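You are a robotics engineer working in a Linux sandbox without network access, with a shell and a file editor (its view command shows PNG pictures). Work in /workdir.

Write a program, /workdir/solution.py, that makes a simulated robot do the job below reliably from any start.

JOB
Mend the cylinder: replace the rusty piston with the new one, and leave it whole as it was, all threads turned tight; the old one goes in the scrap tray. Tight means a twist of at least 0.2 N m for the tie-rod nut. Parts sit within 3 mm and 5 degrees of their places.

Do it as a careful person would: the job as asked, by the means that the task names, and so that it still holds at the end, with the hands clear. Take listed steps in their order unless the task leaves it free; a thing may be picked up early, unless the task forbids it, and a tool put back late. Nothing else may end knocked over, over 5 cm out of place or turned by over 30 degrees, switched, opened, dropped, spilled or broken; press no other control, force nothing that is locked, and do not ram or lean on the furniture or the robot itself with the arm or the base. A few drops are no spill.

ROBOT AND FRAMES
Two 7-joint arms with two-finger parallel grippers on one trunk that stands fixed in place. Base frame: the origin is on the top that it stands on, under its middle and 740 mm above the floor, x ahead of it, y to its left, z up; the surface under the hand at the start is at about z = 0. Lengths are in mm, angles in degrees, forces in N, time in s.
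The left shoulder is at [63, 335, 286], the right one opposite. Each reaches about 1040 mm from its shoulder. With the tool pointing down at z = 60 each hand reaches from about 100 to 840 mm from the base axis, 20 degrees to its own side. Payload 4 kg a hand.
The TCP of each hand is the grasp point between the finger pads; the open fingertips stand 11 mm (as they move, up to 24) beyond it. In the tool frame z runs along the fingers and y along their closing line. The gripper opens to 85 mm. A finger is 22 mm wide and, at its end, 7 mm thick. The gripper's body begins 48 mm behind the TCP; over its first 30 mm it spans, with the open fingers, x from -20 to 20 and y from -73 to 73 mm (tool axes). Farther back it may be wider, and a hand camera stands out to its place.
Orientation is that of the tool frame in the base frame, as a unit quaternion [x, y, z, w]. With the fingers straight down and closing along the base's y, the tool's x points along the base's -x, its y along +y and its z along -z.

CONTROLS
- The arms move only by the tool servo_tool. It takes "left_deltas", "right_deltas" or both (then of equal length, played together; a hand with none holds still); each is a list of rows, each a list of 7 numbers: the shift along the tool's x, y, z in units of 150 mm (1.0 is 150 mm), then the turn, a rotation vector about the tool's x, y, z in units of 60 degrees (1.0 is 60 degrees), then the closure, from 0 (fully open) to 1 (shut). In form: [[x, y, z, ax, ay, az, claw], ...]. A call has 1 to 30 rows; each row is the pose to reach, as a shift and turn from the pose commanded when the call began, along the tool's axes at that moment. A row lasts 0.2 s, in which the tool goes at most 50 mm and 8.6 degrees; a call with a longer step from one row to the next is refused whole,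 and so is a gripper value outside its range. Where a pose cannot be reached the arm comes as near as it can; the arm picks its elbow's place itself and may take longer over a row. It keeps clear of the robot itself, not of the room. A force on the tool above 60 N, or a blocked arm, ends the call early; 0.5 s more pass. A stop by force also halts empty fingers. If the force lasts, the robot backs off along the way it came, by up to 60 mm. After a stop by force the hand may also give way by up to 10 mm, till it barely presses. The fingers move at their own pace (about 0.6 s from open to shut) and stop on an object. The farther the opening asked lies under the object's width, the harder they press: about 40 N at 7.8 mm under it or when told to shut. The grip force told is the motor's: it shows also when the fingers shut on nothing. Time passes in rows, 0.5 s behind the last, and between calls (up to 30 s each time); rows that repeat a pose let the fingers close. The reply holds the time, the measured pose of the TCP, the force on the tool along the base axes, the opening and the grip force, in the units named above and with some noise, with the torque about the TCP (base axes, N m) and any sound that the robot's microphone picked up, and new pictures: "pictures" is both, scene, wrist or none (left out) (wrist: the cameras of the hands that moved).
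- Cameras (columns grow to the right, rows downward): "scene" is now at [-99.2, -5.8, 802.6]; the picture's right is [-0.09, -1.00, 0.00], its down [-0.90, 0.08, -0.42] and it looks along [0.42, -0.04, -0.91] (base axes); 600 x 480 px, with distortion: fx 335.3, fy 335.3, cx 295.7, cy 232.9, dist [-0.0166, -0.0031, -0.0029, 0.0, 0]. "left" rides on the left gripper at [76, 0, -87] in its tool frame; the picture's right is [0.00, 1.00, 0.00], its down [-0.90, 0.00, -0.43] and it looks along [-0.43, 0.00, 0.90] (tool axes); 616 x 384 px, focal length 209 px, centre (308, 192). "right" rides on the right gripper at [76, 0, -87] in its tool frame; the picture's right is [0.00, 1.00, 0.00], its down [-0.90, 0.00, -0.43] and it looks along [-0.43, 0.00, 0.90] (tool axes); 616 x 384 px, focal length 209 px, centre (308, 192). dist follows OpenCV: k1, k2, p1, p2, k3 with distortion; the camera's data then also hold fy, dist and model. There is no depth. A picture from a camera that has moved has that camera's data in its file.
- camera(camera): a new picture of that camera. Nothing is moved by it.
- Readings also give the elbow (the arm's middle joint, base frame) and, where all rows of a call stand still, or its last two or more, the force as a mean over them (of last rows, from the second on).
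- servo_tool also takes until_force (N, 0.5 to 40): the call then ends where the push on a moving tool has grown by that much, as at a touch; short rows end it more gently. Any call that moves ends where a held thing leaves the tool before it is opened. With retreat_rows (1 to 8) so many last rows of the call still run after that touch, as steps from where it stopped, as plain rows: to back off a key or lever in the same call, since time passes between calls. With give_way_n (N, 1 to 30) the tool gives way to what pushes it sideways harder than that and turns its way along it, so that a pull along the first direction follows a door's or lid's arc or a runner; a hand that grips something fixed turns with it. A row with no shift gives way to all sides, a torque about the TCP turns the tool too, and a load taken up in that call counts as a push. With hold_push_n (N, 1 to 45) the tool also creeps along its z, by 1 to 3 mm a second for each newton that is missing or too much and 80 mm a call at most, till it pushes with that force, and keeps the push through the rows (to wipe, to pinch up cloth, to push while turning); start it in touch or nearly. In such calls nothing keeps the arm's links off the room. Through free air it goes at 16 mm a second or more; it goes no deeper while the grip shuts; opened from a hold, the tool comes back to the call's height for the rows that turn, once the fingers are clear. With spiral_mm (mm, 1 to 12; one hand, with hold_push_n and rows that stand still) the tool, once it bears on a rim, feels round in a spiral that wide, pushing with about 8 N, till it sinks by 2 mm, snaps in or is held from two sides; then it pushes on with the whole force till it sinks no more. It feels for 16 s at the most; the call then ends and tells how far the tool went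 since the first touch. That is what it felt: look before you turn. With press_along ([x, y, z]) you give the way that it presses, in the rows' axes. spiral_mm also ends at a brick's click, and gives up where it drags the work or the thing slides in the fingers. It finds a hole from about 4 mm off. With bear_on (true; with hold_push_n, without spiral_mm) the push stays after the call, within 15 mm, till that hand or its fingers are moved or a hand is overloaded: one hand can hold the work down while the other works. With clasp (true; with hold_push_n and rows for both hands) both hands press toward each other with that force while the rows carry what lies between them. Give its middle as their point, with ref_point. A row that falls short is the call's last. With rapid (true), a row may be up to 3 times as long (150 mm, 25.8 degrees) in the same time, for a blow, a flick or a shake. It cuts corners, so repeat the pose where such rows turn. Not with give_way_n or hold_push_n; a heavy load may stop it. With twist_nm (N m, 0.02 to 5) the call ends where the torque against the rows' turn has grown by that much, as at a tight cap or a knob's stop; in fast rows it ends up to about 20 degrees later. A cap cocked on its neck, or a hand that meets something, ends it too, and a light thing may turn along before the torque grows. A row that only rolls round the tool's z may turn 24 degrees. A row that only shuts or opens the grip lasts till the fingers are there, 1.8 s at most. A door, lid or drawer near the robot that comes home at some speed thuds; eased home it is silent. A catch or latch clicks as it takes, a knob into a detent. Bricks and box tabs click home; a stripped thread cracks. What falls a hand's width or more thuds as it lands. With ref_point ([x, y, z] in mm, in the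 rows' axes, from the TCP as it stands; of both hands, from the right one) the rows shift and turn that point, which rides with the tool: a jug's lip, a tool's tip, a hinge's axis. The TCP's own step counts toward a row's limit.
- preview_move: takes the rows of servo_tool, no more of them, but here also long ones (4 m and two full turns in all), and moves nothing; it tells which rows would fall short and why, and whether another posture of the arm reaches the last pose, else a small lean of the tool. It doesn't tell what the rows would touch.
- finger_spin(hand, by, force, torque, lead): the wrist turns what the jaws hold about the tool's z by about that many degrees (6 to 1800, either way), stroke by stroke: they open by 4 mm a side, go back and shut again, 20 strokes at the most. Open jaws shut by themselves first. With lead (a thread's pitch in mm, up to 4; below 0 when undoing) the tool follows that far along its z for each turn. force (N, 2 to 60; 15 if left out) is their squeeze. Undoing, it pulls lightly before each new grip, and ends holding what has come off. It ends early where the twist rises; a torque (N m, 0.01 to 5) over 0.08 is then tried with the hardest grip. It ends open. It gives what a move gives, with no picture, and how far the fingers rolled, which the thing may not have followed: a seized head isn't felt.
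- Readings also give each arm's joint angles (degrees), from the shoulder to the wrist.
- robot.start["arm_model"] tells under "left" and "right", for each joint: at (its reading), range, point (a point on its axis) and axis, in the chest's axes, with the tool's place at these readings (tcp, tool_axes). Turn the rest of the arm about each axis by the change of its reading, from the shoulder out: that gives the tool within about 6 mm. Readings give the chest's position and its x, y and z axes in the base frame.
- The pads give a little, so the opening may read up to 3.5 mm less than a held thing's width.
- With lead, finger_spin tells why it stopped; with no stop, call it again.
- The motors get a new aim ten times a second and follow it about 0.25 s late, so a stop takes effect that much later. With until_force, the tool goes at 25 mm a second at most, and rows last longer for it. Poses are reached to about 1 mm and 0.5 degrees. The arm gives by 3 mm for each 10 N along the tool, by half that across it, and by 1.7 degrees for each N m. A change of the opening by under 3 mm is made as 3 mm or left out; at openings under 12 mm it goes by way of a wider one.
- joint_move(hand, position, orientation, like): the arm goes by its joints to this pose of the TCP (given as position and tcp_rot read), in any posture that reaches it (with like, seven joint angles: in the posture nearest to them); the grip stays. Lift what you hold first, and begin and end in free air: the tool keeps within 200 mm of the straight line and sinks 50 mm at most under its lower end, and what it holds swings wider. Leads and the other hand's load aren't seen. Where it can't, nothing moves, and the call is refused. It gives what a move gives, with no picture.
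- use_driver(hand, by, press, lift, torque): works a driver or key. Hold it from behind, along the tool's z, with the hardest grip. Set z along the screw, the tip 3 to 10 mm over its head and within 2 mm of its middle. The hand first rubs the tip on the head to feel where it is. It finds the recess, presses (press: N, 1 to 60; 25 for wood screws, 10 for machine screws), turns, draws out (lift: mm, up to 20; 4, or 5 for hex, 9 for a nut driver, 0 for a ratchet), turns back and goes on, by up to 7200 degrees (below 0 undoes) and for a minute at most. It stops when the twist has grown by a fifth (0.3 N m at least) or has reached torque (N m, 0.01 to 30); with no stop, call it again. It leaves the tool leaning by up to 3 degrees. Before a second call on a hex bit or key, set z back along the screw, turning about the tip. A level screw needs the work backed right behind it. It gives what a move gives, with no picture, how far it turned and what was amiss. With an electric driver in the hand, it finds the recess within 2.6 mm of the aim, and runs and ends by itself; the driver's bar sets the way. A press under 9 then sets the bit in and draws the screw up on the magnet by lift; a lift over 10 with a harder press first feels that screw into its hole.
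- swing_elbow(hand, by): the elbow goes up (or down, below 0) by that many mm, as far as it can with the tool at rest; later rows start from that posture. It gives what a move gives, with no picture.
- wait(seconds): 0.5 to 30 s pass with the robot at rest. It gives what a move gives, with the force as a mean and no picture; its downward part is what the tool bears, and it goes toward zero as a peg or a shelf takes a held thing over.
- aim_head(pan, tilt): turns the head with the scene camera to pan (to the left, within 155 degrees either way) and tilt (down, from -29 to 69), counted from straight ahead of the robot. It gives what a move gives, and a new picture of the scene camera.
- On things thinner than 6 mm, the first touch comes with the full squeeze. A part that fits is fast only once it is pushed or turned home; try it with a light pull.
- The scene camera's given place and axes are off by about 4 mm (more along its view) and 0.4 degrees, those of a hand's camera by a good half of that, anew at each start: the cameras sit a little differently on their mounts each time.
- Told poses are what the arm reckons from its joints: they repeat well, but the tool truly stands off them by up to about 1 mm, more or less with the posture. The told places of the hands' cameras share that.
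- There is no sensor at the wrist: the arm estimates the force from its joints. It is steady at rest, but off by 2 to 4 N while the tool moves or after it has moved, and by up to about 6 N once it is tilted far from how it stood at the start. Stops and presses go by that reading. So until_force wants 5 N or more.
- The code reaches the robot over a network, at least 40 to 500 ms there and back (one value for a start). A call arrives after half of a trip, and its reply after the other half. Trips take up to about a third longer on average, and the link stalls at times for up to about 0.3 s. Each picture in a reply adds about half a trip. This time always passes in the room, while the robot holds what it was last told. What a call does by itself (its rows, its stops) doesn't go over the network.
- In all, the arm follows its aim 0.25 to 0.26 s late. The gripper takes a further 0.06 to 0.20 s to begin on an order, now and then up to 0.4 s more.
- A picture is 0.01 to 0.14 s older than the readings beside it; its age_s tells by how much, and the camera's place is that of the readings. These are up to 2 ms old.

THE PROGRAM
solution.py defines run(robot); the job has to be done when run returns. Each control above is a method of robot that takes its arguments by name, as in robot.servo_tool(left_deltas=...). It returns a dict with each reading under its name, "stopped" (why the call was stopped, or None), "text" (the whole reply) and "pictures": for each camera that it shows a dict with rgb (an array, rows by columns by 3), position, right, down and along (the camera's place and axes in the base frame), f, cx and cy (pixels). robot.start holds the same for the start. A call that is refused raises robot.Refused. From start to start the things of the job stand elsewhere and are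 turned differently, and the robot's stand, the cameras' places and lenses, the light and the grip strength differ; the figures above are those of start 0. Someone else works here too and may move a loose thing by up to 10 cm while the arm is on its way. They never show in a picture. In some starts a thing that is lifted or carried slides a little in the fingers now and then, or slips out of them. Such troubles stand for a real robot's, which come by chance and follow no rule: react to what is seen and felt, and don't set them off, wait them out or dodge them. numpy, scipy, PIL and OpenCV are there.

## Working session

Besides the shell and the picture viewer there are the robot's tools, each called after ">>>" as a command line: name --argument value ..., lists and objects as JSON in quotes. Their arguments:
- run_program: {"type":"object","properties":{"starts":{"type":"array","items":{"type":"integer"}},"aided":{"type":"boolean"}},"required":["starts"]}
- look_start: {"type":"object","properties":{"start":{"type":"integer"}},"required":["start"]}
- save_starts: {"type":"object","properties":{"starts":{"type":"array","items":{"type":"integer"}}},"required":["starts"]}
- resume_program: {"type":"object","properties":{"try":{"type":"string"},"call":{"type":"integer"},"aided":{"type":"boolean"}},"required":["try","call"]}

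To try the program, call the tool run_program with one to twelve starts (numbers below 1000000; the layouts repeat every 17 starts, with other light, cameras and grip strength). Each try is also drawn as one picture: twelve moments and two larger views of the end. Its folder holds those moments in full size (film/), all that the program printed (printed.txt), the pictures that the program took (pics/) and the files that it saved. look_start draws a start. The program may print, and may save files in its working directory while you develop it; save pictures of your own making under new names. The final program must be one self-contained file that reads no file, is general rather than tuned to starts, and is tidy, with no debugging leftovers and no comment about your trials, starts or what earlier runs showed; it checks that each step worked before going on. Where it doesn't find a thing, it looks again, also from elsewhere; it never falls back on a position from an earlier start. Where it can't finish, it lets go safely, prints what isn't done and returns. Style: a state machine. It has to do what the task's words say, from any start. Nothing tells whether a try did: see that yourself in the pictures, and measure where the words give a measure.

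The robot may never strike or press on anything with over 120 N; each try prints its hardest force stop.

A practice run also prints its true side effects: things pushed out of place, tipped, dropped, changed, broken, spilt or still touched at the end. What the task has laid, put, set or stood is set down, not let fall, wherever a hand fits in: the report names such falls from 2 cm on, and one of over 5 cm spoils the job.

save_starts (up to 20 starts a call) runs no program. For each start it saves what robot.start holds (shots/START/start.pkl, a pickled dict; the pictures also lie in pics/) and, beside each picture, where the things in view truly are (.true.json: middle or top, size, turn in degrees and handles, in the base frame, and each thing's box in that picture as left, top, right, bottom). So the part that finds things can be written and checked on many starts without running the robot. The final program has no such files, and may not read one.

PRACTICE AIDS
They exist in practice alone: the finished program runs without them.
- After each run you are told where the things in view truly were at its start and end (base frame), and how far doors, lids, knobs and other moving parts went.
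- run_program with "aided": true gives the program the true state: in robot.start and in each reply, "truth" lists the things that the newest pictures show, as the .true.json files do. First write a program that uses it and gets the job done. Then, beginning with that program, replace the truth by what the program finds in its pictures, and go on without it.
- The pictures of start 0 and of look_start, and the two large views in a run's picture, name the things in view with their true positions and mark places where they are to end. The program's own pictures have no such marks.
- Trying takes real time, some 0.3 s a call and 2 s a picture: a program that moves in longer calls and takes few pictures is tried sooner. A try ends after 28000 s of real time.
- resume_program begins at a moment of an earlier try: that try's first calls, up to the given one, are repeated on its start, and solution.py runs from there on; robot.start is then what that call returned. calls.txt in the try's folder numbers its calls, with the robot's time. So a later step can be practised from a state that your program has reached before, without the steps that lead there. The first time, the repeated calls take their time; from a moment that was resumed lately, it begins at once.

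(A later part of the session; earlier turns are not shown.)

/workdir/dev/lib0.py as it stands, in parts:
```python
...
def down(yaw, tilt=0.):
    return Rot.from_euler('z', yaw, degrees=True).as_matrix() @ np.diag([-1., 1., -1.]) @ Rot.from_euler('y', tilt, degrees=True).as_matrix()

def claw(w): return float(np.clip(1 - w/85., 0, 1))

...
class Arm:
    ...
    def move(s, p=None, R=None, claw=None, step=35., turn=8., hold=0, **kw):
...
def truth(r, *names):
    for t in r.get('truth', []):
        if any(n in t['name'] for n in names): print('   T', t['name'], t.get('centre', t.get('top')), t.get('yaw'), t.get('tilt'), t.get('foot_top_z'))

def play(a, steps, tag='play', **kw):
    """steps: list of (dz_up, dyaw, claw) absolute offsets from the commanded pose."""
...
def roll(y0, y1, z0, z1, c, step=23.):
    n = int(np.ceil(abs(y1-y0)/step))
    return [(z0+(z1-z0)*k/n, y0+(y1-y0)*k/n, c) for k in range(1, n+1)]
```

>>> run_program --starts '[0]' --aided true

```text
start 0: the program ran to its end; ended at 105 s after 68 calls; force stops 0; side effects: none; picture: runs/006_start0/film.png
truly, at the start (base frame, mm): new piston middle [184.0, -280.0, 50.0], turned 142.0 degrees; cylinder head middle [247.0, -111.0, 92.0], turned -90.0 degrees; tie-rod nut middle [223.0, -80.0, 108.0], turned -90.0 degrees; tie-rod nut middle [223.0, -142.0, 108.0], turned -90.0 degrees; tie-rod nut middle [285.0, -80.0, 108.0], turned -90.0 degrees; tie-rod nut middle [285.0, -142.0, 108.0], turned -90.0 degrees; rusty piston middle [254.0, -111.0, 80.0], turned -90.0 degrees; scrap tray top [224.0, 152.0, 4.0], turned -62.0 degrees; cylinder leaflet middle [582.0, -111.0, 133.0], turned -93.0 degrees; black solenoid middle [369.0, -371.0, 16.0], turned -93.0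 degrees; stock carton middle [599.0, 206.0, 45.0], turned -91.0 degrees; green solenoid middle [389.0, -491.0, 16.0], turned -99.0 degrees; stock carton middle [599.0, -428.0, 50.0], turned -89.0 degrees; stock carton middle [599.0, -608.0, 65.0], turned -90.0 degrees
truly, at the end (base frame, mm): new piston middle [184.0, -280.0, 50.0], turned 142.0 degrees; cylinder head middle [247.0, -111.0, 92.0], turned -90.0 degrees; tie-rod nut middle [223.0, -80.0, 108.0], turned -90.0 degrees; tie-rod nut middle [223.0, -142.0, 108.0], turned -90.0 degrees; tie-rod nut middle [285.0, -80.0, 108.0], turned -114.0 degrees; tie-rod nut middle [285.0, -142.0, 108.0], turned -90.0 degrees; rusty piston middle [254.0, -111.0, 80.0], turned -90.0 degrees; scrap tray top [224.0, 152.0, 4.0], turned -62.0 degrees; scrap tray middle [224.0, 152.0, 15.0], turned -62.0 degrees; cylinder leaflet middle [582.0, -111.0, 133.0], turned -93.0 degrees; black solenoid middle [369.0, -371.0, 16.0], turned -93.0 degrees; green solenoid middle [389.0, -491.0, 16.0], turned -99.0 degrees; stock carton middle [599.0, -428.0, 50.0], turned -89.0 degrees; stock carton middle [599.0, -608.0, 65.0], turned -90.0 degrees; stock carton middle [599.0, 206.0, 45.0], turned -91.0 degrees
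2.8 tight p [285.2 -79.6 127.5] err [ 0.2  0.6 -0.3] [-0.17 -0.03  0.99] yaw 47.2 F [-0.8, 0.9, 0.7] M [-0.23, -0.25, 0.36] w 24.8 38.2 q [50.2, 34.0, -16.6, 97.1, 12.1, 50.6, 60.9] None left joints allow a turn about the tool's z of: [160.0, -300.0]
t84.3 tight p [285.  -79.8 127.5] err [ 0.   0.4 -0.3] [ 0.09 -0.05  0.99] yaw 45.2 F [-1.6, 1.8, 2.4] M [-0.24, -0.34, 0.35] w 24.8 38.8 q [49.9, 34.2, -17.2, 97.0, 12.6, 50.8, 62.6] None left joints allow a turn about the tool's z of: [160.0, -300.0]
   T [285.0, -80.0, 108.0] -113.0
t86.2 tight p [285.1 -79.7 127.4] err [ 0.1  0.5 -0.4] [-0.06  0.02  1.14] yaw 43.3 F [-1.3, 0.4, 0.4] M [-0.04, -0.17, 0.58] w 25.2 39.2 q [49.5, 34.2, -17.7, 97.0, 13.0, 50.8, 64.2] None left joints allow a turn about the tool's z of: [150.0, -300.0]
t87.8 tight p [284.9 -79.9 127.4] err [-0.1  0.3 -0.4] [-0.06  0.02  0.78] yaw 41.0 F [-2.0, -0.6, 0.4] M [0.2, -0.32, 0.47] w 25.2 40.1 q [49.1, 34.4, -18.4, 96.9, 13.4, 50.9, 66.0] None left joints allow a turn about the tool's z of: [150.0, -310.0]
t89.2 tight p [285.1 -79.7 127.4] err [ 0.1  0.5 -0.4] [-0.16 -0.01  0.96] yaw 39.2 F [-1.5, -0.6, 0.4] M [0.21, -0.37, 0.33] w 25.2 39.6 q [48.7, 34.4, -18.9, 97.0, 13.8, 50.8, 67.6] None left joints allow a turn about the tool's z of: [150.0, -310.0]
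   T [285.0, -80.0, 108.0] -113.0
t91.1 play p [284.8 -79.7 127.7] err [-0.2  0.5 -0.1] [-0.16 -0.01  0.6 ] yaw 38.8 F [-1.2, -0.4, -0.3] M [0.11, -0.13, 0.06] w 32.8 0.1 q [48.7, 34.4, -19.0, 97.0, 13.9, 50.9, 67.7] None left joints allow a turn about the tool's z of: [150.0, -310.0]
   T [285.0, -80.0, 108.0] -113.0
t104.2 spin {'by': 90, 'force': 15, 'lead': 1.25, 'torque': 0.3} p [285.2 -79.7 127.5] err [ 0.2  0.5 -0.3] [ -0.03   0.04 -18.96] yaw 19.2 F [-0.6, 0.2, 0.5] M [0.0, -0.16, 0.11] w 37.6 0.1 q [45.0, 35.4, -24.8, 96.8, 18.2, 51.7, 83.6] the twist at the wrist rose to the torque asked for fingers rolled: 18.0 | strokes: 2 | stopped: the twist at the wrist rose to the torque asked for
dict_keys(['stopped', 'text', 'time_s', 'left_position', 'left_tcp_rot', 'left_ft_force', 'left_mean force', 'left_moment', 'left_grip_width', 'left_grip_force', 'left_joint angles', 'left_elbow', 'right_position', 'right_tcp_rot', 'right_ft_force', 'right_mean force', 'right_moment', 'right_grip_width', 'right_grip_force', 'right_joint angles', 'right_elbow', 'chest position', 'chest axes', 'head pan, tilt', 'fingers rolled', 'strokes', 'truth', 'pictures'])
   T [285.0, -80.0, 108.0] -114.0
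```

```bash
cd /workdir; cat $(ls -d runs/* | tail -1)/printed.txt | sed 's/left joints allow a turn about the tool.s z of.*//; s/ q \[[^]]*\]//; s/ p \[[^]]*\]//' | tail -n +5
```

```text
t9.8 move err [-0.1 -0.1 -0.4] [0.23 0.12 0.11] yaw 110.1 F [-1.2, -0.2, 2.0] M [0.07, -0.09, 0.05] w 35.6 0.1 None 
t11.2 free+ err [ 0.  -0.1 -0.2] [0.16 0.03 0.02] yaw 112.0 F [-0.6, -0.4, 2.0] M [0.08, -0.16, 0.29] w 32.4 0.1 None 
t12.7 free+ err [ 0.  -0.1 -0.2] [ 0.06  0.1  -0.01] yaw 114.0 F [-1.1, -0.8, 1.9] M [0.03, -0.1, 0.1] w 32.4 0.0 None 
t14.1 play err [ 0.  -0.1 -0.2] [ 0.06  0.1  -0.01] yaw 114.0 F [-1.1, -0.8, 2.1] M [0.03, -0.11, 0.09] w 25.2 39.3 None 
t15.5 loosen err [ 0.  -0.1 -0.2] [0.06 0.1  0.08] yaw 115.6 F [-0.6, 0.2, 2.1] M [0.0, -0.1, 0.11] w 25.2 39.0 None 
t17.0 loosen err [ 0.  -0.1 -0.2] [ 0.16  0.04 -0.03] yaw 117.0 F [-2.0, 0.1, 1.8] M [0.04, -0.15, 0.14] w 25.2 39.1 None 
t18.4 loosen err [ 0.  -0.1 -0.2] [ 0.1  -0.06 -0.35] yaw 118.2 F [-1.4, -0.1, 1.5] M [0.19, -0.26, 0.15] w 25.2 39.5 None 
t19.9 loosen err [ 0.  -0.1 -0.2] [ 0.1  -0.06 -0.26] yaw 119.7 F [-1.3, 0.5, 1.9] M [0.18, -0.29, 0.1] w 25.2 39.3 None 
t21.3 loosen err [ 0.  -0.1 -0.2] [ 0.26 -0.01 -0.07] yaw 121.4 F [-0.4, -0.2, 1.9] M [0.06, -0.11, 0.28] w 25.2 39.5 None 
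t22.8 loosen err [ 0.  -0.1 -0.2] [ 0.26 -0.01  0.03] yaw 123.0 F [-0.6, 0.3, 1.3] M [-0.06, -0.17, 0.25] w 25.2 39.8 None 
t24.2 loosen err [ 0.1 -0.1 -0.2] [ 0.26 -0.01  0.06] yaw 124.6 F [-1.3, -0.6, 1.7] M [0.05, -0.19, 0.14] w 25.2 39.6 None 
t25.7 loosen err [ 0.1 -0.1 -0.2] [ 0.26 -0.   -0.  ] yaw 126.0 F [-0.4, -1.2, 1.0] M [0.21, -0.01, 0.11] w 25.2 39.1 None 
t27.1 loosen err [ 0.1 -0.1 -0.1] [ 0.15  0.05 -0.07] yaw 127.4 F [-1.2, -0.6, 2.0] M [0.09, -0.15, 0.16] w 25.2 39.1 None 
t28.6 loosen err [ 0.1 -0.1 -0.1] [ 0.26  0.   -0.18] yaw 128.8 F [-0.8, -0.2, 1.7] M [-0.02, -0.19, 0.12] w 25.2 39.1 None 
   T [285.0, -80.0, 108.0] -75.0
t31.0 play err [0.2 0.  0. ] [0.13 0.22 0.16] yaw 174.2 F [-1.0, -0.9, 1.4] M [0.21, -0.22, 0.24] w 25.2 39.1 None 
t32.4 free- err [0.2 0.  0. ] [0.13 0.22 0.32] yaw 172.3 F [-0.7, 0.3, 2.1] M [0.01, -0.2, 0.1] w 25.2 39.9 None 
t33.9 free- err [0.2 0.  0. ] [ 0.13  0.22 -0.1 ] yaw 169.9 F [-1.8, -0.1, 2.7] M [0.05, -0.25, 0.21] w 25.2 39.6 None 
t40.3 play err [ 0.  -0.2 -0.2] [0.16 0.   8.19] yaw 98.2 F [-0.8, -0.3, 1.9] M [0.21, -0.27, -0.01] w 24.4 37.6 stopped in row 25 (left hand): the torque grew by the amount asked; the commanded pose is now the measured one 
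   T [285.0, -80.0, 108.0] -97.0
t42.3 tight err [-0.1  0.   0. ] [-0.16 -0.01  0.71] yaw 96.9 F [-1.0, -0.5, 0.9] M [-0.04, 0.02, 0.35] w 24.4 37.7 None 
t43.7 tight err [-0.1  0.   0. ] [-0.08 -0.08  0.59] yaw 94.8 F [-0.9, -1.3, 0.6] M [0.09, -0.08, 0.17] w 24.4 37.3 None 
t45.1 tight err [-0.1  0.1  0. ] [-0.08 -0.08  0.81] yaw 93.0 F [-2.2, 0.2, 1.0] M [-0.22, -0.22, 0.31] w 24.4 37.8 None 
   T [285.0, -80.0, 108.0] -101.0
t47.1 tight err [-0.1  0.   0. ] [-0.16 -0.15  0.95] yaw 91.1 F [-0.9, -0.2, 1.0] M [-0.04, -0.1, 0.33] w 24.4 38.2 None 
t48.6 tight err [-0.1  0.   0. ] [-0.16 -0.15  1.16] yaw 89.4 F [-0.8, -0.5, 1.7] M [0.03, 0.01, 0.49] w 24.4 37.4 None 
t50.0 tight err [-0.1  0.  -0.1] [-0.17 -0.14  0.89] yaw 87.1 F [-0.1, -0.4, 1.4] M [-0.01, -0.19, 0.52] w 24.8 37.9 None 
   T [285.0, -80.0, 108.0] -105.0
t52.0 tight err [-0.1  0.1 -0.1] [-0.17 -0.14  1.03] yaw 85.2 F [-0.9, -0.9, 2.0] M [0.06, -0.07, 0.5] w 24.8 37.1 None 
t53.4 tight err [-0.1  0.1 -0.1] [-0.25 -0.04  0.92] yaw 83.1 F [-0.9, -0.4, 3.6] M [0.15, 0.05, 0.5] w 24.8 38.3 None 
t54.9 tight err [-0.1  0.2 -0.1] [-0.25 -0.04  1.21] yaw 81.4 F [-0.6, -1.0, 0.6] M [0.15, -0.15, 0.47] w 24.8 38.1 None 
   T [285.0, -80.0, 108.0] -109.0
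t56.9 tight err [-0.1  0.2 -0.1] [-0.25 -0.03  0.78] yaw 79.0 F [0.0, -0.6, 1.1] M [0.12, 0.02, 0.53] w 24.8 38.6 None 
t58.3 tight err [-0.1  0.2 -0.1] [-0.24 -0.02  1.06] yaw 77.2 F [-0.6, 0.2, 0.9] M [0.05, 0.02, 0.63] w 25.2 39.2 None 
t59.8 tight err [-0.1  0.3 -0.1] [-0.24 -0.02  0.86] yaw 75.0 F [-2.1, 0.1, 0.8] M [-0.11, -0.42, 0.23] w 25.2 39.4 None 
   T [285.0, -80.0, 108.0] -110.0
t61.8 tight err [-0.1  0.3 -0.1] [-0.24 -0.01  0.98] yaw 73.2 F [-1.6, 0.5, 1.3] M [0.01, -0.21, 0.47] w 25.2 39.5 None 
t63.2 tight err [-0.2  0.2 -0.1] [-0.24 -0.    0.69] yaw 70.9 F [-0.8, 0.6, 0.2] M [0.02, -0.21, 0.56] w 25.2 39.7 None 
t64.8 tight err [-0.1  0.2 -0.2] [-0.24  0.01  1.03] yaw 69.2 F [-1.0, 0.0, 0.6] M [-0.07, -0.21, 0.58] w 25.2 39.5 None 
   T [285.0, -80.0, 108.0] -111.0
t66.8 tight err [-0.1  0.3 -0.2] [-0.24  0.01  0.97] yaw 67.2 F [-1.7, -0.3, 0.8] M [0.05, -0.29, 0.39] w 25.2 39.7 None 
t68.2 tight err [-0.2  0.2 -0.2] [-0.24  0.02  0.65] yaw 64.8 F [-0.9, -0.2, 0.8] M [0.07, -0.02, 0.32] w 25.2 39.6 None 
t69.7 tight err [-0.2  0.2 -0.2] [-0.24  0.03  0.74] yaw 62.9 F [-0.7, -0.1, 1.4] M [0.02, -0.2, 0.27] w 25.2 39.3 None 
   T [285.0, -80.0, 108.0] -111.0
t71.6 tight err [-0.1  0.3 -0.2] [-0.08 -0.01  0.74] yaw 60.9 F [-1.5, -0.5, 0.9] M [0.09, -0.31, 0.2] w 24.8 38.2 None 
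t73.1 tight err [-0.2  0.2 -0.2] [-0.08 -0.01  0.48] yaw 58.7 F [-0.9, -0.5, 0.7] M [0.04, 0.09, 0.23] w 24.8 38.5 None 
t74.6 tight err [-0.1  0.4 -0.2] [-0.07 -0.    0.63] yaw 56.8 F [-0.6, 0.0, 0.8] M [-0.04, 0.04, 0.25] w 24.8 37.9 None 
   T [285.0, -80.0, 108.0] -111.0
t76.5 tight err [-0.1  0.4 -0.2] [-0.07  0.    0.58] yaw 54.8 F [0.8, -0.9, 1.2] M [0.17, 0.08, 0.35] w 24.4 37.5 None 
t78.0 tight err [-0.1  0.4 -0.2] [-0.02 -0.1   0.89] yaw 53.1 F [-0.5, -0.3, 1.5] M [0.04, -0.1, 0.54] w 24.4 37.5 None 
t79.4 tight err [-0.1  0.4 -0.2] [-0.02 -0.1   1.1 ] yaw 51.3 F [-0.6, -1.3, 1.3] M [0.08, -0.09, 0.46] w 24.4 38.2 None 
   T [285.0, -80.0, 108.0] -112.0
t81.4 tight err [ 0.   0.5 -0.2] [-0.02 -0.09  1.25] yaw 49.4 F [-2.0, 0.5, 0.6] M [-0.08, -0.3, 0.48] w 24.8 38.1 None 
t82.8 tight err [ 0.2  0.6 -0.3] [-0.17 -0.03  0.99] yaw 47.2 F [-0.8, 0.9, 0.7] M [-0.23, -0.25, 0.36] w 24.8 38.2 None 
t84.3 tight err [ 0.   0.4 -0.3] [ 0.09 -0.05  0.99] yaw 45.2 F [-1.6, 1.8, 2.4] M [-0.24, -0.34, 0.35] w 24.8 38.8 None 
   T [285.0, -80.0, 108.0] -113.0
t86.2 tight err [ 0.1  0.5 -0.4] [-0.06  0.02  1.14] yaw 43.3 F [-1.3, 0.4, 0.4] M [-0.04, -0.17, 0.58] w 25.2 39.2 None 
t87.8 tight err [-0.1  0.3 -0.4] [-0.06  0.02  0.78] yaw 41.0 F [-2.0, -0.6, 0.4] M [0.2, -0.32, 0.47] w 25.2 40.1 None 
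t89.2 tight err [ 0.1  0.5 -0.4] [-0.16 -0.01  0.96] yaw 39.2 F [-1.5, -0.6, 0.4] M [0.21, -0.37, 0.33] w 25.2 39.6 None 
   T [285.0, -80.0, 108.0] -113.0
t91.1 play err [-0.2  0.5 -0.1] [-0.16 -0.01  0.6 ] yaw 38.8 F [-1.2, -0.4, -0.3] M [0.11, -0.13, 0.06] w 32.8 0.1 None 
   T [285.0, -80.0, 108.0] -113.0
t104.2 spin {'by': 90, 'force': 15, 'lead': 1.25, 'torque': 0.3} err [ 0.2  0.5 -0.3] [ -0.03   0.04 -18.96] yaw 19.2 F [-0.6, 0.2, 0.5] M [0.0, -0.16, 0.11] w 37.6 0.1 the twist at the wrist rose to the torque asked for fingers rolled: 18.0 | strokes: 2 | stopped: the twist at the wrist rose to the torque asked for
dict_keys(['stopped', 'text', 'time_s', 'left_position', 'left_tcp_rot', 'left_ft_force', 'left_mean force', 'left_moment', 'left_grip_width', 'left_grip_force', 'left_joint angles', 'left_elbow', 'right_position', 'right_tcp_rot', 'right_ft_force', 'right_mean force', 'right_moment', 'right_grip_width', 'right_grip_force', 'right_joint angles', 'right_elbow', 'chest position', 'chest axes', 'head pan, tilt', 'fingers rolled', 'strokes', 'truth', 'pictures'])
   T [285.0, -80.0, 108.0] -114.0
```

```bash
cd /workdir; cat >> dev/lib0.py <<'EOF'

OP = claw(33); CL = claw(16)
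def undo(a, N, yaw0, S=200.):
    L = S/360*1.25
    a.move([N[0], N[1], 170], down(yaw0), claw=claw(35), hold=1)
    a.move([N[0], N[1], 128], step=15, hold=1)
    for k in range(16):
        st = []; y0 = 0; z0 = 0
        if k:
            z0 = -pull; y0 = -S
            st += [(z0, 0, CL), (z0, 0, OP)] + roll(0, y0, z0, z0, OP)
        st += [(z0, y0, CL)]
        pull = 3 if (k+1)*S > 2000 else 0
        r = play(a, st + roll(y0, y0+S, z0, z0+L, CL) + [(z0+L+pull, y0+S, CL)]*(3 if pull else 0), 'undo%d'%k)
        if pull and a.cp[2]-a.p[2] < 1.2 and r[a.name+'_ft_force'][2] > -4: break
    a.move(a.cp+[0,0,30], step=10, pictures='wrist')
EOF
cat dev/lib0.py > solution.py; cat >> solution.py <<'EOF'

def run(robot):
    a = Arm(robot, 'left')
    C = np.array([254., -111, 0])
    a.move([450, -23, 330])
    a.move([300, 0, 330], down(50))
    a.move(C+[0,0,250], down(115))
    spots = [(380,-200),(380,-150),(380,-100),(380,-50)]
    for d, s in zip([(31,31),(31,-31),(-31,31),(-31,-31)], spots):
        undo(a, C[:2]+d, 15)
        a.move([s[0], s[1], a.cp[2]], down(125))
        a.move([s[0], s[1], 45])
        a.move([s[0], s[1], 25], step=2, until_force=6); truth(robot.camera(camera='left'), 'nut')
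        a.move(claw=claw(40), hold=1)
        a.move([s[0], s[1], 70], pictures='wrist')
        a.move([s[0], s[1], 170], pictures='wrist')
    a.move(C+[0,0,170], down(90), claw=claw(45), pictures='both')
EOF
```

```text
(no output)
```

>>> run_program --starts '[0]' --aided true

```text
start 0: the program ran to its end; ended at 396 s after 88 calls; force stops 0; side effects: none; picture: runs/007_start0/film.png
truly, at the start (base frame, mm): new piston middle [184.0, -280.0, 50.0], turned 142.0 degrees; cylinder head middle [247.0, -111.0, 92.0], turned -90.0 degrees; tie-rod nut middle [223.0, -80.0, 108.0], turned -90.0 degrees; tie-rod nut middle [223.0, -142.0, 108.0], turned -90.0 degrees; tie-rod nut middle [285.0, -80.0, 108.0], turned -90.0 degrees; tie-rod nut middle [285.0, -142.0, 108.0], turned -90.0 degrees; rusty piston middle [254.0, -111.0, 80.0], turned -90.0 degrees; scrap tray top [224.0, 152.0, 4.0], turned -62.0 degrees; cylinder leaflet middle [582.0, -111.0, 133.0], turned -93.0 degrees; black solenoid middle [369.0, -371.0, 16.0], turned -93.0 degrees; stock carton middle [599.0, 206.0, 45.0], turned -91.0 degrees; green solenoid middle [389.0, -491.0, 16.0], turned -99.0 degrees; stock carton middle [599.0, -428.0, 50.0], turned -89.0 degrees; stock carton middle [599.0, -608.0, 65.0], turned -90.0 degrees
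truly, at the end (base frame, mm): new piston middle [184.0, -280.0, 50.0], turned 142.0 degrees; cylinder head middle [247.0, -111.0, 92.0], turned -90.0 degrees; tie-rod nut middle [223.0, -80.0, 116.0], turned -38.0 degrees; tie-rod nut middle [380.0, -51.0, 14.0], turned -137.0 degrees; tie-rod nut middle [380.0, -201.0, 14.0], turned -136.0 degrees; tie-rod nut middle [381.0, -151.0, 14.0], turned -138.0 degrees; rusty piston middle [254.0, -111.0, 80.0], turned -90.0 degrees; scrap tray top [224.0, 152.0, 4.0], turned -62.0 degrees; scrap tray middle [224.0, 152.0, 15.0], turned -62.0 degrees; black solenoid middle [369.0, -371.0, 16.0], turned -93.0 degrees; cylinder leaflet middle [582.0, -111.0, 133.0], turned -93.0 degrees; green solenoid middle [389.0, -491.0, 16.0], turned -99.0 degrees; stock carton middle [599.0, -428.0, 50.0], turned -89.0 degrees; stock carton middle [599.0, -608.0, 65.0], turned -90.0 degrees
 -145.1 F [-1.3, 0.6, -1.3] M [0.0, -0.14, 0.2] w 24.8 33.4 q [106.9, 46.0, 65.5, 89.5, -43.2, 72.9, -69.7] None left joints allow a turn about the tool's z of: [330.0, -10.0]
t384.6 move p [379.6 -50.  168.8] err [-0.4   0.    0.16] [-0.26  0.    0.08] yaw 125.1 F [-1.5, 0.0, -0.4] M [0.06, -0.31, 0.05] w 24.8 32.5 q [75.3, 36.9, 42.1, 89.7, -26.8, 63.7, 28.0] None left joints allow a turn about the tool's z of: [220.0, -230.0]
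t386.2 move p [380.1 -49.4  44.5] err [ 0.1  0.6 -0.5] [-0.05 -0.1   0.23] yaw 125.2 F [-0.2, -0.3, 2.2] M [0.11, -0.04, 0.23] w 24.8 33.3 q [71.2, 47.3, 35.1, 96.5, -35.0, 47.6, 34.3] None left joints allow a turn about the tool's z of: [220.0, -230.0]
t388.7 move p [380.3 -50.5  34.7] err [ 0.3 -0.5  9.7] [-0.05 -0.1   0.23] yaw 125.2 F [-0.3, -0.2, 2.4] M [0.2, -0.31, 0.23] w 24.8 33.2 q [70.7, 48.2, 34.2, 96.5, -35.5, 46.4, 34.6] stopped in row 8 (left hand): the force on the tool changed by as much as was asked; the commanded pose now lies on the row's line, as far along as the tool got left joints allow a turn about the tool's z of: [220.0, -230.0] | stopped in row 8 (left hand): the force on the tool changed by as much as was asked; the commanded pose now lies on the row's line, as far along as the tool got
   T tie-rod nut [223.0, -80.0, 116.0] -38.0 0 [102.0, 130.0]
   T tie-rod nut [380.0, -50.0, 14.0] -137.0 1 [0.0, 28.0]
   T tie-rod nut [380.0, -201.0, 14.0] -136.0 0 [0.0, 28.0]
   T tie-rod nut [381.0, -151.0, 14.0] -138.0 0 [0.0, 28.0]
t390.6 move p [380.3 -50.4  34.6] err [ 0.   0.1 -0.1] [0. 0. 0.] yaw 125.2 F [-0.3, -0.4, 2.1] M [0.2, -0.32, 0.22] w 40.0 0.1 q [70.7, 48.3, 34.2, 96.5, -35.5, 46.4, 34.6] None left joints allow a turn about the tool's z of: [220.0, -230.0]
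t391.9 move p [379.7 -49.7  70.3] err [-0.3  0.3  0.3] [-0.1   0.05 -0.  ] yaw 125.2 F [-0.5, -0.7, -1.4] M [0.29, -0.25, 0.11] w 40.0 0.2 q [71.8, 44.6, 36.0, 95.7, -32.5, 50.3, 32.4] None left joints allow a turn about the tool's z of: [220.0, -230.0]
t393.5 move p [380.  -49.3 170.2] err [0.  0.7 0.2] [-0.1   0.05 -0.  ] yaw 125.2 F [-1.3, 0.0, -0.3] M [0.07, -0.3, 0.02] w 39.6 0.1 q [74.9, 36.6, 41.4, 89.6, -26.2, 63.7, 27.4] None left joints allow a turn about the tool's z of: [220.0, -230.0]
t395.6 move p [ 253.  -110.3  169.8] err [-1.   0.7 -0.2] [ 0.08 -0.08 -0.32] yaw 89.7 F [-0.1, 0.6, 0.5] M [-0.06, 0.03, 0.16] w 44.9 0.0 q [86.7, 33.0, 32.0, 92.4, -19.2, 60.3, 41.1] None left joints allow a turn about the tool's z of: [200.0, -170.0]
```

```bash
cd /workdir; cat > dev/pp.sh <<'EOF'
#!/bin/bash
cat $(ls -d /workdir/runs/* | tail -1)/printed.txt | sed -E 's/(left|right) joints allow a turn about the tool.s z of: \[[^]]*\]//; s/\| stopped.*//' 
EOF
chmod +x dev/pp.sh; dev/pp.sh | head -34 | cut -c1-220; tail -3 $(ls -d /workdir/runs/* | tail -1)/calls.txt
```

```text
t1.3 move p [449.1 -23.5 330. ] err [-0.9 -0.5  0. ] [ 0.   -0.23  0.  ] yaw -0.0 F [0.1, -0.6, 0.2] M [0.05, -0.09, 0.15] w 85.2 0.0 q [34.7, 30.9, -14.2, 61.5, 7.4, 88.2, 132.7] None 
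t3.6 move p [299.6  -0.1 329.2] err [-0.4 -0.1 -0.8] [ 0.2  -0.16  0.05] yaw 50.1 F [-0.3, -0.2, 1.1] M [0.06, -0.2, 0.21] w 85.2 0.0 q [46.9, 14.0, -9.2, 86.4, 2.5, 79.8, 73.6] None 
t6.3 move p [ 253.8 -111.3  250.2] err [-0.2 -0.3  0.2] [0.16 0.04 0.  ] yaw 115.0 F [-0.2, 1.5, 0.7] M [-0.24, -0.07, 0.2] w 85.2 0.1 q [67.2, 26.2, 1.7, 83.1, -0.8, 70.9, -0.3] None 
t9.9 move p [284.6 -80.1 169.7] err [-0.4 -0.1 -0.3] [ 0.01 -0.11 -0.18] yaw 14.8 F [-1.5, -1.0, 1.3] M [0.14, -0.35, 0.13] w 35.2 0.0 q [47.4, 31.2, -21.0, 93.7, 12.9, 57.4, 92.6] None 
t11.6 move p [284.4 -80.  128.2] err [-0.6  0.   0.2] [ 0.03 -0.23 -0.07] yaw 14.9 F [-0.5, 1.1, 1.4] M [-0.12, -0.1, 0.18] w 35.6 0.0 q [48.1, 34.5, -20.1, 96.9, 14.7, 51.1, 90.9] None 
t15.8 undo0 p [285.3 -79.9 129.3] err [0.3  0.1  0.61] [-0.14  0.07  0.53] yaw -144.5 F [0.9, 3.7, 2.3] M [-0.1, -0.16, 0.15] w 24.4 38.6 q [101.8, 50.9, 72.7, 99.1, -51.7, 70.9, -51.1] None 
t23.0 undo1 p [285.1 -79.9 129.4] err [0.1  0.1  0.01] [-0.4   0.12  0.38] yaw -144.6 F [0.4, 3.3, -0.1] M [-0.09, -0.34, 0.07] w 25.2 39.1 q [101.9, 51.0, 73.2, 99.3, -52.4, 71.1, -50.4] None 
t29.9 undo2 p [284.8 -80.  130.7] err [-0.2   0.    0.62] [-0.33 -0.1   0.38] yaw -144.6 F [1.5, 3.2, -0.2] M [0.07, 0.03, 0.1] w 25.2 32.4 q [102.1, 51.0, 73.2, 99.2, -52.1, 71.0, -50.7] None 
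t37.2 undo3 p [284.7 -80.2 131.1] err [-0.3  -0.2   0.32] [-0.25  0.04  0.53] yaw -144.5 F [1.3, 2.8, 0.3] M [-0.04, -0.05, 0.16] w 24.4 39.1 q [102.0, 50.9, 73.2, 99.1, -52.0, 71.2, -50.9] None 
t44.2 undo4 p [284.6 -80.3 131.8] err [-0.4  -0.3   0.33] [-0.07 -0.14  0.17] yaw -144.8 F [0.1, 2.8, 0.4] M [-0.03, -0.11, 0.15] w 25.2 38.8 q [102.2, 50.9, 73.2, 98.9, -51.7, 71.3, -50.9] None 
t51.3 undo5 p [284.7 -80.2 132.7] err [-0.3  -0.2   0.53] [-0.36  0.01  0.02] yaw -145.0 F [-2.2, 2.9, 0.2] M [-0.07, -0.1, 0.15] w 25.2 32.7 q [102.1, 50.7, 73.2, 99.0, -51.7, 71.2, -50.6] None 
t58.7 undo6 p [284.8 -80.1 133.4] err [-0.2  -0.1   0.54] [-0.4   0.12  0.28] yaw -144.7 F [-1.3, 3.1, 1.0] M [0.15, -0.32, 0.11] w 24.4 39.0 q [102.0, 50.7, 73.3, 99.0, -51.9, 71.4, -50.7] None 
t65.8 undo7 p [285.1 -79.9 134.2] err [0.1  0.1  0.64] [-0.51  0.08  0.38] yaw -144.6 F [-0.4, 3.2, 0.4] M [0.15, -0.04, 0.16] w 24.8 38.7 q [102.1, 50.9, 73.8, 99.1, -52.3, 71.8, -50.4] None 
t73.0 undo8 p [285.2 -80.  134.8] err [0.2  0.   0.55] [-0.36  0.01  0.53] yaw -144.5 F [-0.6, 5.5, -0.2] M [-0.19, -0.12, 0.02] w 25.2 33.5 q [102.2, 50.8, 73.7, 98.9, -51.9, 71.7, -51.0] None 
t80.0 undo9 p [284.7 -80.4 135.5] err [-0.3  -0.4   0.56] [-0.36  0.01  0.17] yaw -144.8 F [-3.2, 3.1, 0.0] M [-0.07, -0.11, 0.15] w 24.4 39.6 q [102.2, 50.5, 73.4, 98.9, -51.5, 71.5, -50.9] None 
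t87.5 undo10 p [284.4 -80.5 138.9] err [-0.6  -0.5   0.26] [0.11 0.03 0.02] yaw -145.0 F [-1.7, 0.6, -1.3] M [-0.02, -0.34, 0.25] w 24.8 33.3 q [102.0, 49.8, 72.7, 98.2, -50.2, 71.6, -52.0] None 
t89.0 move p [284.5 -80.  169. ] err [-0.5   0.    0.36] [0.11 0.03 0.02] yaw -145.0 F [-1.2, -0.9, -1.8] M [0.2, -0.36, -0.04] w 24.8 32.5 q [102.7, 47.2, 74.4, 95.9, -47.1, 74.6, -54.1] None 
t92.4 move p [ 380.5 -200.1  168.6] err [ 0.5  -0.1  -0.04] [-0.26  0.    0.08] yaw 125.1 F [-1.4, 1.0, 0.5] M [-0.08, -0.28, 0.2] w 24.8 32.4 q [77.8, 53.9, 47.9, 58.4, -37.5, 81.0, 16.8] None 
t94.0 move p [ 379.8 -200.3   44.9] err [-0.2 -0.3 -0.1] [-0.11 -0.2   0.08] yaw 125.1 F [-0.7, -0.8, 1.1] M [0.04, -0.2, 0.11] w 24.8 33.0 q [78.5, 62.0, 45.1, 66.5, -42.6, 67.1, 21.1] None 
t96.5 move p [ 379.6 -200.5   34.2] err [-0.4 -0.5  9.2] [-0.11 -0.2   0.08] yaw 125.1 F [-1.2, 0.3, 2.3] M [0.0, -0.24, 0.13] w 24.8 33.4 q [78.3, 62.8, 44.4, 66.6, -42.8, 66.1, 21.1] stopped in row 8 (left hand): the f
   T tie-rod nut [223.0, -80.0, 108.0] -90.0 0 [94.0, 122.0]
   T tie-rod nut [223.0, -142.0, 108.0] -90.0 0 [94.0, 122.0]
   T tie-rod nut [380.0, -201.0, 14.0] -136.0 1 [0.0, 28.0]
   T tie-rod nut [285.0, -142.0, 108.0] -90.0 0 [94.0, 122.0]
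t98.5 move p [ 379.6 -200.5   34.1] err [ 0.   0.  -0.1] [0. 0. 0.] yaw 125.1 F [-1.5, 0.2, 2.1] M [0.0, -0.25, 0.13] w 39.6 0.0 q [78.3, 62.8, 44.4, 66.6, -42.8, 66.1, 21.1] None 
t99.8 move p [ 379.9 -200.    70.2] err [-0.1  0.   0.2] [0. 0. 0.] yaw 125.1 F [-0.3, 0.7, -0.7] M [0.05, -0.02, 0.15] w 39.6 0.1 q [78.3, 59.9, 45.0, 65.5, -40.6, 69.4, 19.9] None 
t101.4 move p [ 380.8 -199.7  170.3] err [0.8 0.3 0.3] [0. 0. 0.] yaw 125.1 F [-0.8, 0.2, -1.2] M [0.0, -0.17, 0.08] w 39.6 0.0 q [78.0, 53.9, 48.2, 58.3, -37.4, 81.2, 16.9] None 
t105.4 move p [ 285.3 -141.7  170.9] err [0.3 0.3 0.9] [0.   0.   0.06] yaw 15.1 F [0.3, -0.8, 0.7] M [0.15, -0.03, 0.1] w 34.8 0.1 q [78.9, 36.8, 24.6, 83.0, -16.2, 63.7, 113.7] None 
t107.1 move p [ 286.  -141.3  128.3] err [1.  0.7 0.3] [0.11 0.01 0.06] yaw 15.1 F [-1.7, 0.1, 0.5] M [-0.12, -0.35, 0.09] w 34.8 0.1 q [77.8, 39.7, 22.8, 86.1, -17.1, 57.7, 114.4] None 
t111.7 undo0 p [ 284.4 -142.7  129.6] err [-0.6  -0.7   0.91] [-0.36  0.37 -0.09] yaw -145.1 F [-3.8, 0.0, 0.7] M [-0.36, -0.3, 0.08] w 24.4 39.4 q [101.5, 59.3, 77.5, 87.2, -58.7, 80.9, -55.2] None 
t119.2 undo1 p [ 284.7 -142.5  130. ] err [-0.3  -0.5   0.61] [-0.53  0.55 -0.2 ] yaw -145.2 F [-2.0, 0.8, 0.6] M [-0.16, -0.16, 0.13] w 25.2 39.0 q [101.5, 59.5, 77.9, 87.3, -59.1, 81.3, -54.7] None 
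t126.3 undo2 p [ 284.2 -142.6  131. ] err [-0.8  -0.6   0.92] [-0.39  0.48  0.02] yaw -145.0 F [-4.7, 2.7, -0.7] M [-0.01, 0.05, 0.16] w 25.2 32.2 q [101.5, 59.4, 77.9, 87.1, -59.0, 81.4, -55.2] None 
t133.6 undo3 p [ 284.1 -142.7  132.3] err [-0.9  -0.7   1.52] [-0.5   0.44 -0.2 ] yaw -145.2 F [-5.0, 3.3, 0.6] M [-0.08, 0.01, 0.19] w 24.4 39.2 q [101.5, 59.2, 77.8, 87.1, -58.8, 81.3, -55.1] None 
t141.3 undo4 p [ 284.5 -142.4  132.6] err [-0.5  -0.4   1.13] [-0.36  0.37  0.28] yaw -144.7 F [-3.5, 3.0, 0.0] M [-0.04, 0.0, 0.26] w 25.2 39.3 q [101.7, 59.5, 78.3, 87.1, -59.0, 81.6, -55.4] None 
86 391.9 s servo_tool
87 393.5 s servo_tool
88 395.6 s servo_tool
```

```bash
cd /workdir; dev/pp.sh | grep -v "   T" | sed -n '38,66p' | cut -c1-260; ls runs/007_start0/pics/*.png | wc -l
```

```text
t190.0 move p [ 380.3 -149.6  168.8] err [0.3  0.4  0.16] [ 0.11  0.46 -0.03] yaw 125.0 F [-1.6, -0.3, -0.2] M [0.05, -0.36, 0.17] w 25.2 38.6 q [82.0, 51.6, 57.0, 70.2, -42.2, 79.3, 26.6] None 
t191.6 move p [ 380.3 -149.5   45.5] err [0.3 0.5 0.5] [-0.04  0.41  0.08] yaw 125.1 F [-0.3, 0.0, 0.0] M [0.0, -0.18, 0.02] w 25.2 39.5 q [81.5, 60.5, 52.6, 77.7, -49.5, 66.0, 31.9] None 
t194.0 move p [ 380.4 -149.6   34.4] err [0.4 0.4 9.4] [0.11 0.46 0.08] yaw 125.1 F [-1.2, 0.0, 3.0] M [0.25, -0.11, 0.19] w 25.2 38.5 q [81.2, 61.3, 51.8, 77.8, -49.8, 65.0, 32.0] stopped in row 8 (left hand): the force on the tool changed by as much as was a
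t196.0 move p [ 380.4 -149.6   34.4] err [0. 0. 0.] [0. 0. 0.] yaw 125.1 F [-1.2, -0.2, 2.6] M [0.24, -0.12, 0.19] w 40.0 0.1 q [81.2, 61.4, 51.8, 77.8, -49.8, 65.0, 32.0] None 
t197.3 move p [ 379.4 -150.1   70. ] err [-0.6 -0.1  0. ] [-0.15 -0.05  0.  ] yaw 125.1 F [-0.6, -0.5, 0.3] M [0.16, -0.28, 0.27] w 39.6 0.0 q [81.6, 58.2, 52.8, 76.7, -47.1, 68.0, 30.3] None 
t199.0 move p [ 379.3 -150.   170.3] err [-0.7  0.   0.3] [-0.15 -0.05  0.  ] yaw 125.1 F [-0.9, -0.2, -0.6] M [0.14, -0.29, 0.05] w 39.6 0.1 q [82.2, 51.5, 57.1, 70.2, -42.2, 79.4, 26.3] None 
t203.1 move p [222.1 -79.9 169.4] err [-0.9  0.1 -0.6] [-0.2  -0.26 -0.3 ] yaw 14.7 F [0.6, -0.3, 0.3] M [0.12, -0.03, 0.07] w 34.8 0.0 q [91.7, 28.4, 33.8, 100.8, -18.3, 56.2, 114.5] None 
t204.7 move p [222.5 -79.2 127.6] err [-0.5  0.8 -0.4] [-0.08 -0.24 -0.18] yaw 14.8 F [-1.2, -0.5, 1.9] M [0.09, -0.27, 0.16] w 34.8 0.1 q [90.5, 32.1, 32.5, 104.0, -21.7, 49.9, 117.3] None 
t209.5 undo0 p [223.4 -79.7 128.2] err [ 0.4   0.3  -0.49] [ 0.21 -0.29  0.02] yaw -145.0 F [2.6, -0.6, -0.3] M [0.01, -0.25, 0.17] w 24.4 39.5 q [109.8, 45.9, 69.0, 104.2, -47.4, 65.0, -59.0] None 
t216.9 undo1 p [223.2 -79.8 128.5] err [ 0.2   0.2  -0.89] [-0.15 -0.29  0.17] yaw -144.8 F [1.4, 1.7, 0.6] M [-0.05, -0.29, 0.23] w 25.2 39.1 q [110.0, 45.8, 69.2, 104.5, -47.6, 64.7, -59.0] None 
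t224.1 undo2 p [222.8 -80.1 129.7] err [-0.2  -0.1  -0.38] [-0.12 -0.4   0.06] yaw -144.9 F [1.3, 2.8, 0.5] M [0.02, -0.04, 0.28] w 25.2 31.6 q [110.2, 45.8, 69.4, 104.4, -47.4, 64.9, -59.2] None 
t231.3 undo3 p [222.6 -80.3 130.2] err [-0.4  -0.3  -0.58] [-0.07 -0.14 -0.09] yaw -145.1 F [1.5, 1.2, -0.2] M [-0.02, -0.1, 0.15] w 24.4 39.3 q [110.1, 45.7, 69.3, 104.3, -47.5, 65.0, -58.8] None 
t238.5 undo4 p [223.2 -79.8 131.2] err [ 0.2   0.2  -0.27] [-0.33 -0.1   0.38] yaw -144.6 F [2.0, 2.6, 0.8] M [-0.11, -0.32, 0.11] w 25.2 39.0 q [110.1, 45.7, 69.6, 104.4, -47.8, 65.2, -59.0] None 
t245.8 undo5 p [222.8 -80.2 131.8] err [-0.2  -0.2  -0.37] [-0.12 -0.4  -0.2 ] yaw -145.2 F [1.0, 1.6, 0.0] M [0.08, -0.15, 0.2] w 25.2 32.4 q [110.3, 45.6, 69.6, 104.3, -47.4, 65.2, -58.8] None 
t253.0 undo6 p [223.3 -79.8 132.3] err [ 0.3   0.2  -0.56] [-0.22 -0.07  0.17] yaw -144.8 F [2.3, 0.3, 0.2] M [0.05, -0.28, 0.25] w 24.4 39.8 q [110.0, 45.6, 69.6, 104.2, -47.4, 65.4, -59.0] None 
t260.2 undo7 p [222.4 -80.2 133.1] err [-0.6  -0.2  -0.46] [-0.04 -0.25  0.02] yaw -145.0 F [2.3, 1.4, 0.7] M [0.16, 0.09, 0.11] w 25.2 39.5 q [110.3, 45.6, 69.7, 104.1, -47.2, 65.4, -59.3] None 
t267.5 undo8 p [223.  -79.9 133.9] err [ 0.    0.1  -0.35] [-0.15 -0.29  0.02] yaw -145.0 F [1.2, 1.9, -0.2] M [0.15, -0.21, 0.17] w 25.2 32.9 q [110.3, 45.5, 69.8, 104.2, -47.2, 65.5, -59.1] None 
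t274.7 undo9 p [223.3 -80.  135. ] err [0.3  0.   0.06] [-0.22 -0.07  0.02] yaw -145.0 F [1.2, 1.4, 0.3] M [-0.1, -0.17, 0.12] w 24.4 39.0 q [110.2, 45.4, 69.9, 104.1, -47.3, 65.8, -58.8] None 
t282.3 undo10 p [222.9 -79.9 137.8] err [-0.1   0.1  -0.84] [-0.07 -0.14 -0.31] yaw -145.3 F [-0.5, -0.3, -1.3] M [0.15, -0.17, 0.21] w 24.8 39.4 q [110.1, 44.6, 69.1, 103.8, -46.1, 65.3, -59.8] None 
t283.7 move p [222.3 -79.6 168.6] err [-0.7   0.4  -0.04] [-0.15 -0.29 -0.31] yaw -145.3 F [-1.0, -0.1, -0.6] M [0.07, -0.1, 0.13] w 14.0 0.0 q [111.5, 41.9, 71.3, 101.6, -42.7, 68.6, -62.3] stopped in row 3 (left hand): the held thing left the tool; the comma
t287.1 move p [ 379.8 -100.2  168. ] err [-0.2 -0.2 -0.6] [ 0.11  0.2  -0.13] yaw 124.9 F [-2.8, -0.3, -0.6] M [0.0, -0.4, 0.07] w 17.2 0.1 q [76.9, 42.4, 43.3, 80.4, -29.7, 69.1, 24.6] None 
t288.7 move p [380.6 -99.4  44.9] err [ 0.6  0.6 -0.1] [-0.05  0.15  0.08] yaw 125.1 F [-1.2, -1.7, 1.0] M [0.2, -0.33, 0.15] w 17.2 0.1 q [74.3, 51.6, 37.7, 87.5, -36.6, 53.7, 29.9] None 
t291.6 move p [ 379.9 -100.2   24.6] err [-0.1 -0.2 -0.4] [-0.05  0.15  0.08] yaw 125.1 F [-0.7, -0.8, 0.8] M [0.12, -0.17, 0.19] w 17.2 0.0 q [73.7, 53.4, 36.3, 88.0, -37.7, 51.3, 30.6] None 
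t293.6 move p [ 379.9 -100.2   24.6] err [-0.1 -0.2 -0.4] [-0.05  0.15  0.08] yaw 125.1 F [-0.7, -0.8, 1.1] M [0.12, -0.16, 0.19] w 40.0 0.2 q [73.7, 53.3, 36.3, 88.0, -37.7, 51.3, 30.6] None 
t294.9 move p [379.9 -99.9  70.1] err [-0.1  0.1  0.1] [-0.1   0.05  0.08] yaw 125.1 F [-0.5, 0.0, -0.6] M [0.09, -0.17, 0.25] w 40.0 0.1 q [75.2, 49.5, 39.3, 86.8, -35.4, 56.6, 29.1] None 
t296.6 move p [380.1 -99.5 170.4] err [0.1 0.5 0.4] [-0.1   0.05  0.08] yaw 125.1 F [-0.7, -0.2, -0.2] M [-0.04, -0.25, 0.15] w 40.0 0.0 q [76.9, 42.0, 43.3, 80.6, -29.6, 68.9, 24.5] None 
t300.6 move p [ 223.3 -141.8  170.1] err [0.3 0.2 0.1] [-0.14  0.21 -0.18] yaw 14.8 F [0.6, -0.5, 0.3] M [0.08, 0.0, 0.12] w 35.2 0.1 q [80.4, 33.1, 15.6, 88.2, -10.0, 60.0, 102.9] None 
t302.2 move p [ 223.  -142.2  128. ] err [ 0.  -0.2  0. ] [-0.14  0.21  0.06] yaw 15.1 F [-0.8, -0.1, 0.7] M [0.05, -0.26, 0.23] w 35.2 0.1 q [80.7, 36.4, 15.9, 91.2, -11.9, 54.0, 104.3] None 
t306.6 undo0 p [ 222.9 -142.   128.7] err [-0.1   0.    0.01] [ 0.03 -0.11  0.02] yaw -145.0 F [-0.4, 0.8, 1.0] M [-0.13, -0.19, 0.21] w 24.4 39.3 q [106.3, 49.4, 63.9, 92.2, -46.8, 68.9, -67.3] None 
21
```

```bash
cd /workdir; dev/pp.sh | grep "left the tool"; cat dev/lib0.py > solution.py; cat >> solution.py <<'EOF'

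def run(robot):
    a = Arm(robot, 'left'); a.claw = claw(45)
    C = np.array([254., -111, 0])
    N = C+[-31,31,0]
    a.move(N+[0,0,170], down(90), claw=claw(35), hold=1, pictures='wrist')
    a.move(N+[0,0,136], step=15, hold=1)
    a.move(claw=CL, hold=1)
    a.move(N+[0,0,170], step=10)
    a.move([380,-100,170], down(125)); a.move([380,-100,45]); a.move([380,-100,25], step=2, until_force=6); a.move(claw=claw(40), hold=1)
    a.move([380,-100,170], pictures='wrist')
    a.move(C+[0,0,170], down(90), claw=claw(45), pictures='wrist')
    a.move(C+[0,0,119], step=15, hold=1, pictures='wrist')
    a.move(claw=1, hold=2, pictures='wrist')
    a.move(C+[0,0,129], step=2, hold=2, pictures='wrist'); truth(a.r, 'head', 'rusty')
    a.move(C+[0,0,195], step=6, hold=2, pictures='both'); truth(a.r, 'head', 'rusty')
    H = np.array([370., 40, 0])
    a.move(H+[0,0,195], pictures='wrist')
    a.move(H+[0,0,55])
    a.move(H+[0,0,35], step=2, until_force=6, pictures='wrist'); truth(a.r, 'head', 'rusty')
    a.move(claw=claw(50), hold=1)
    a.move(H+[0,0,100], pictures='wrist'); truth(a.r, 'head', 'rusty')
    a.move(H+[0,0,200], pictures='wrist')
    a.move(C+[0,0,180], claw=claw(35), pictures='wrist')
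    a.move(C+[0,0,128], step=15, hold=1, pictures='wrist')
    a.move(claw=1, hold=2, pictures='wrist')
    for z in (138, 150, 165, 180):
        a.move(C+[0,0,z], step=3, hold=2); 
    a.move(C+[0,0,220], step=10, hold=2, pictures='both'); truth(a.r, 'head', 'rusty')
    T = np.array([224., 152, 0])
    a.move(T+[20,-10,220], pictures='wrist')
    a.move(T+[20,-10,115])
    a.move(T+[20,-10,90], step=2, until_force=6, pictures='wrist'); truth(a.r, 'head', 'rusty')
    a.move(claw=claw(40), hold=1)
    a.move(T+[20,-10,220], pictures='wrist')
    a.move(C+[0,0,170], pictures='wrist')
    a.move(C+[0,0,130], pictures='wrist')
    a.move(C+[60,60,130], pictures='wrist')
    a.move(C+[0,0,200])
    P = np.array([184., -280, 0])
    a.move(P+[0,0,200], pictures='wrist'); truth(a.r, 'new')
    a.move(P+[0,0,140], pictures='wrist'); truth(a.r, 'new')
EOF
```

```text
t283.7 move p [222.3 -79.6 168.6] err [-0.7   0.4  -0.04] [-0.15 -0.29 -0.31] yaw -145.3 F [-1.0, -0.1, -0.6] M [0.07, -0.1, 0.13] w 14.0 0.0 q [111.5, 41.9, 71.3, 101.6, -42.7, 68.6, -62.3] stopped in row 3 (left hand): the held thing left the tool; the commanded pose is now the measured one  
```

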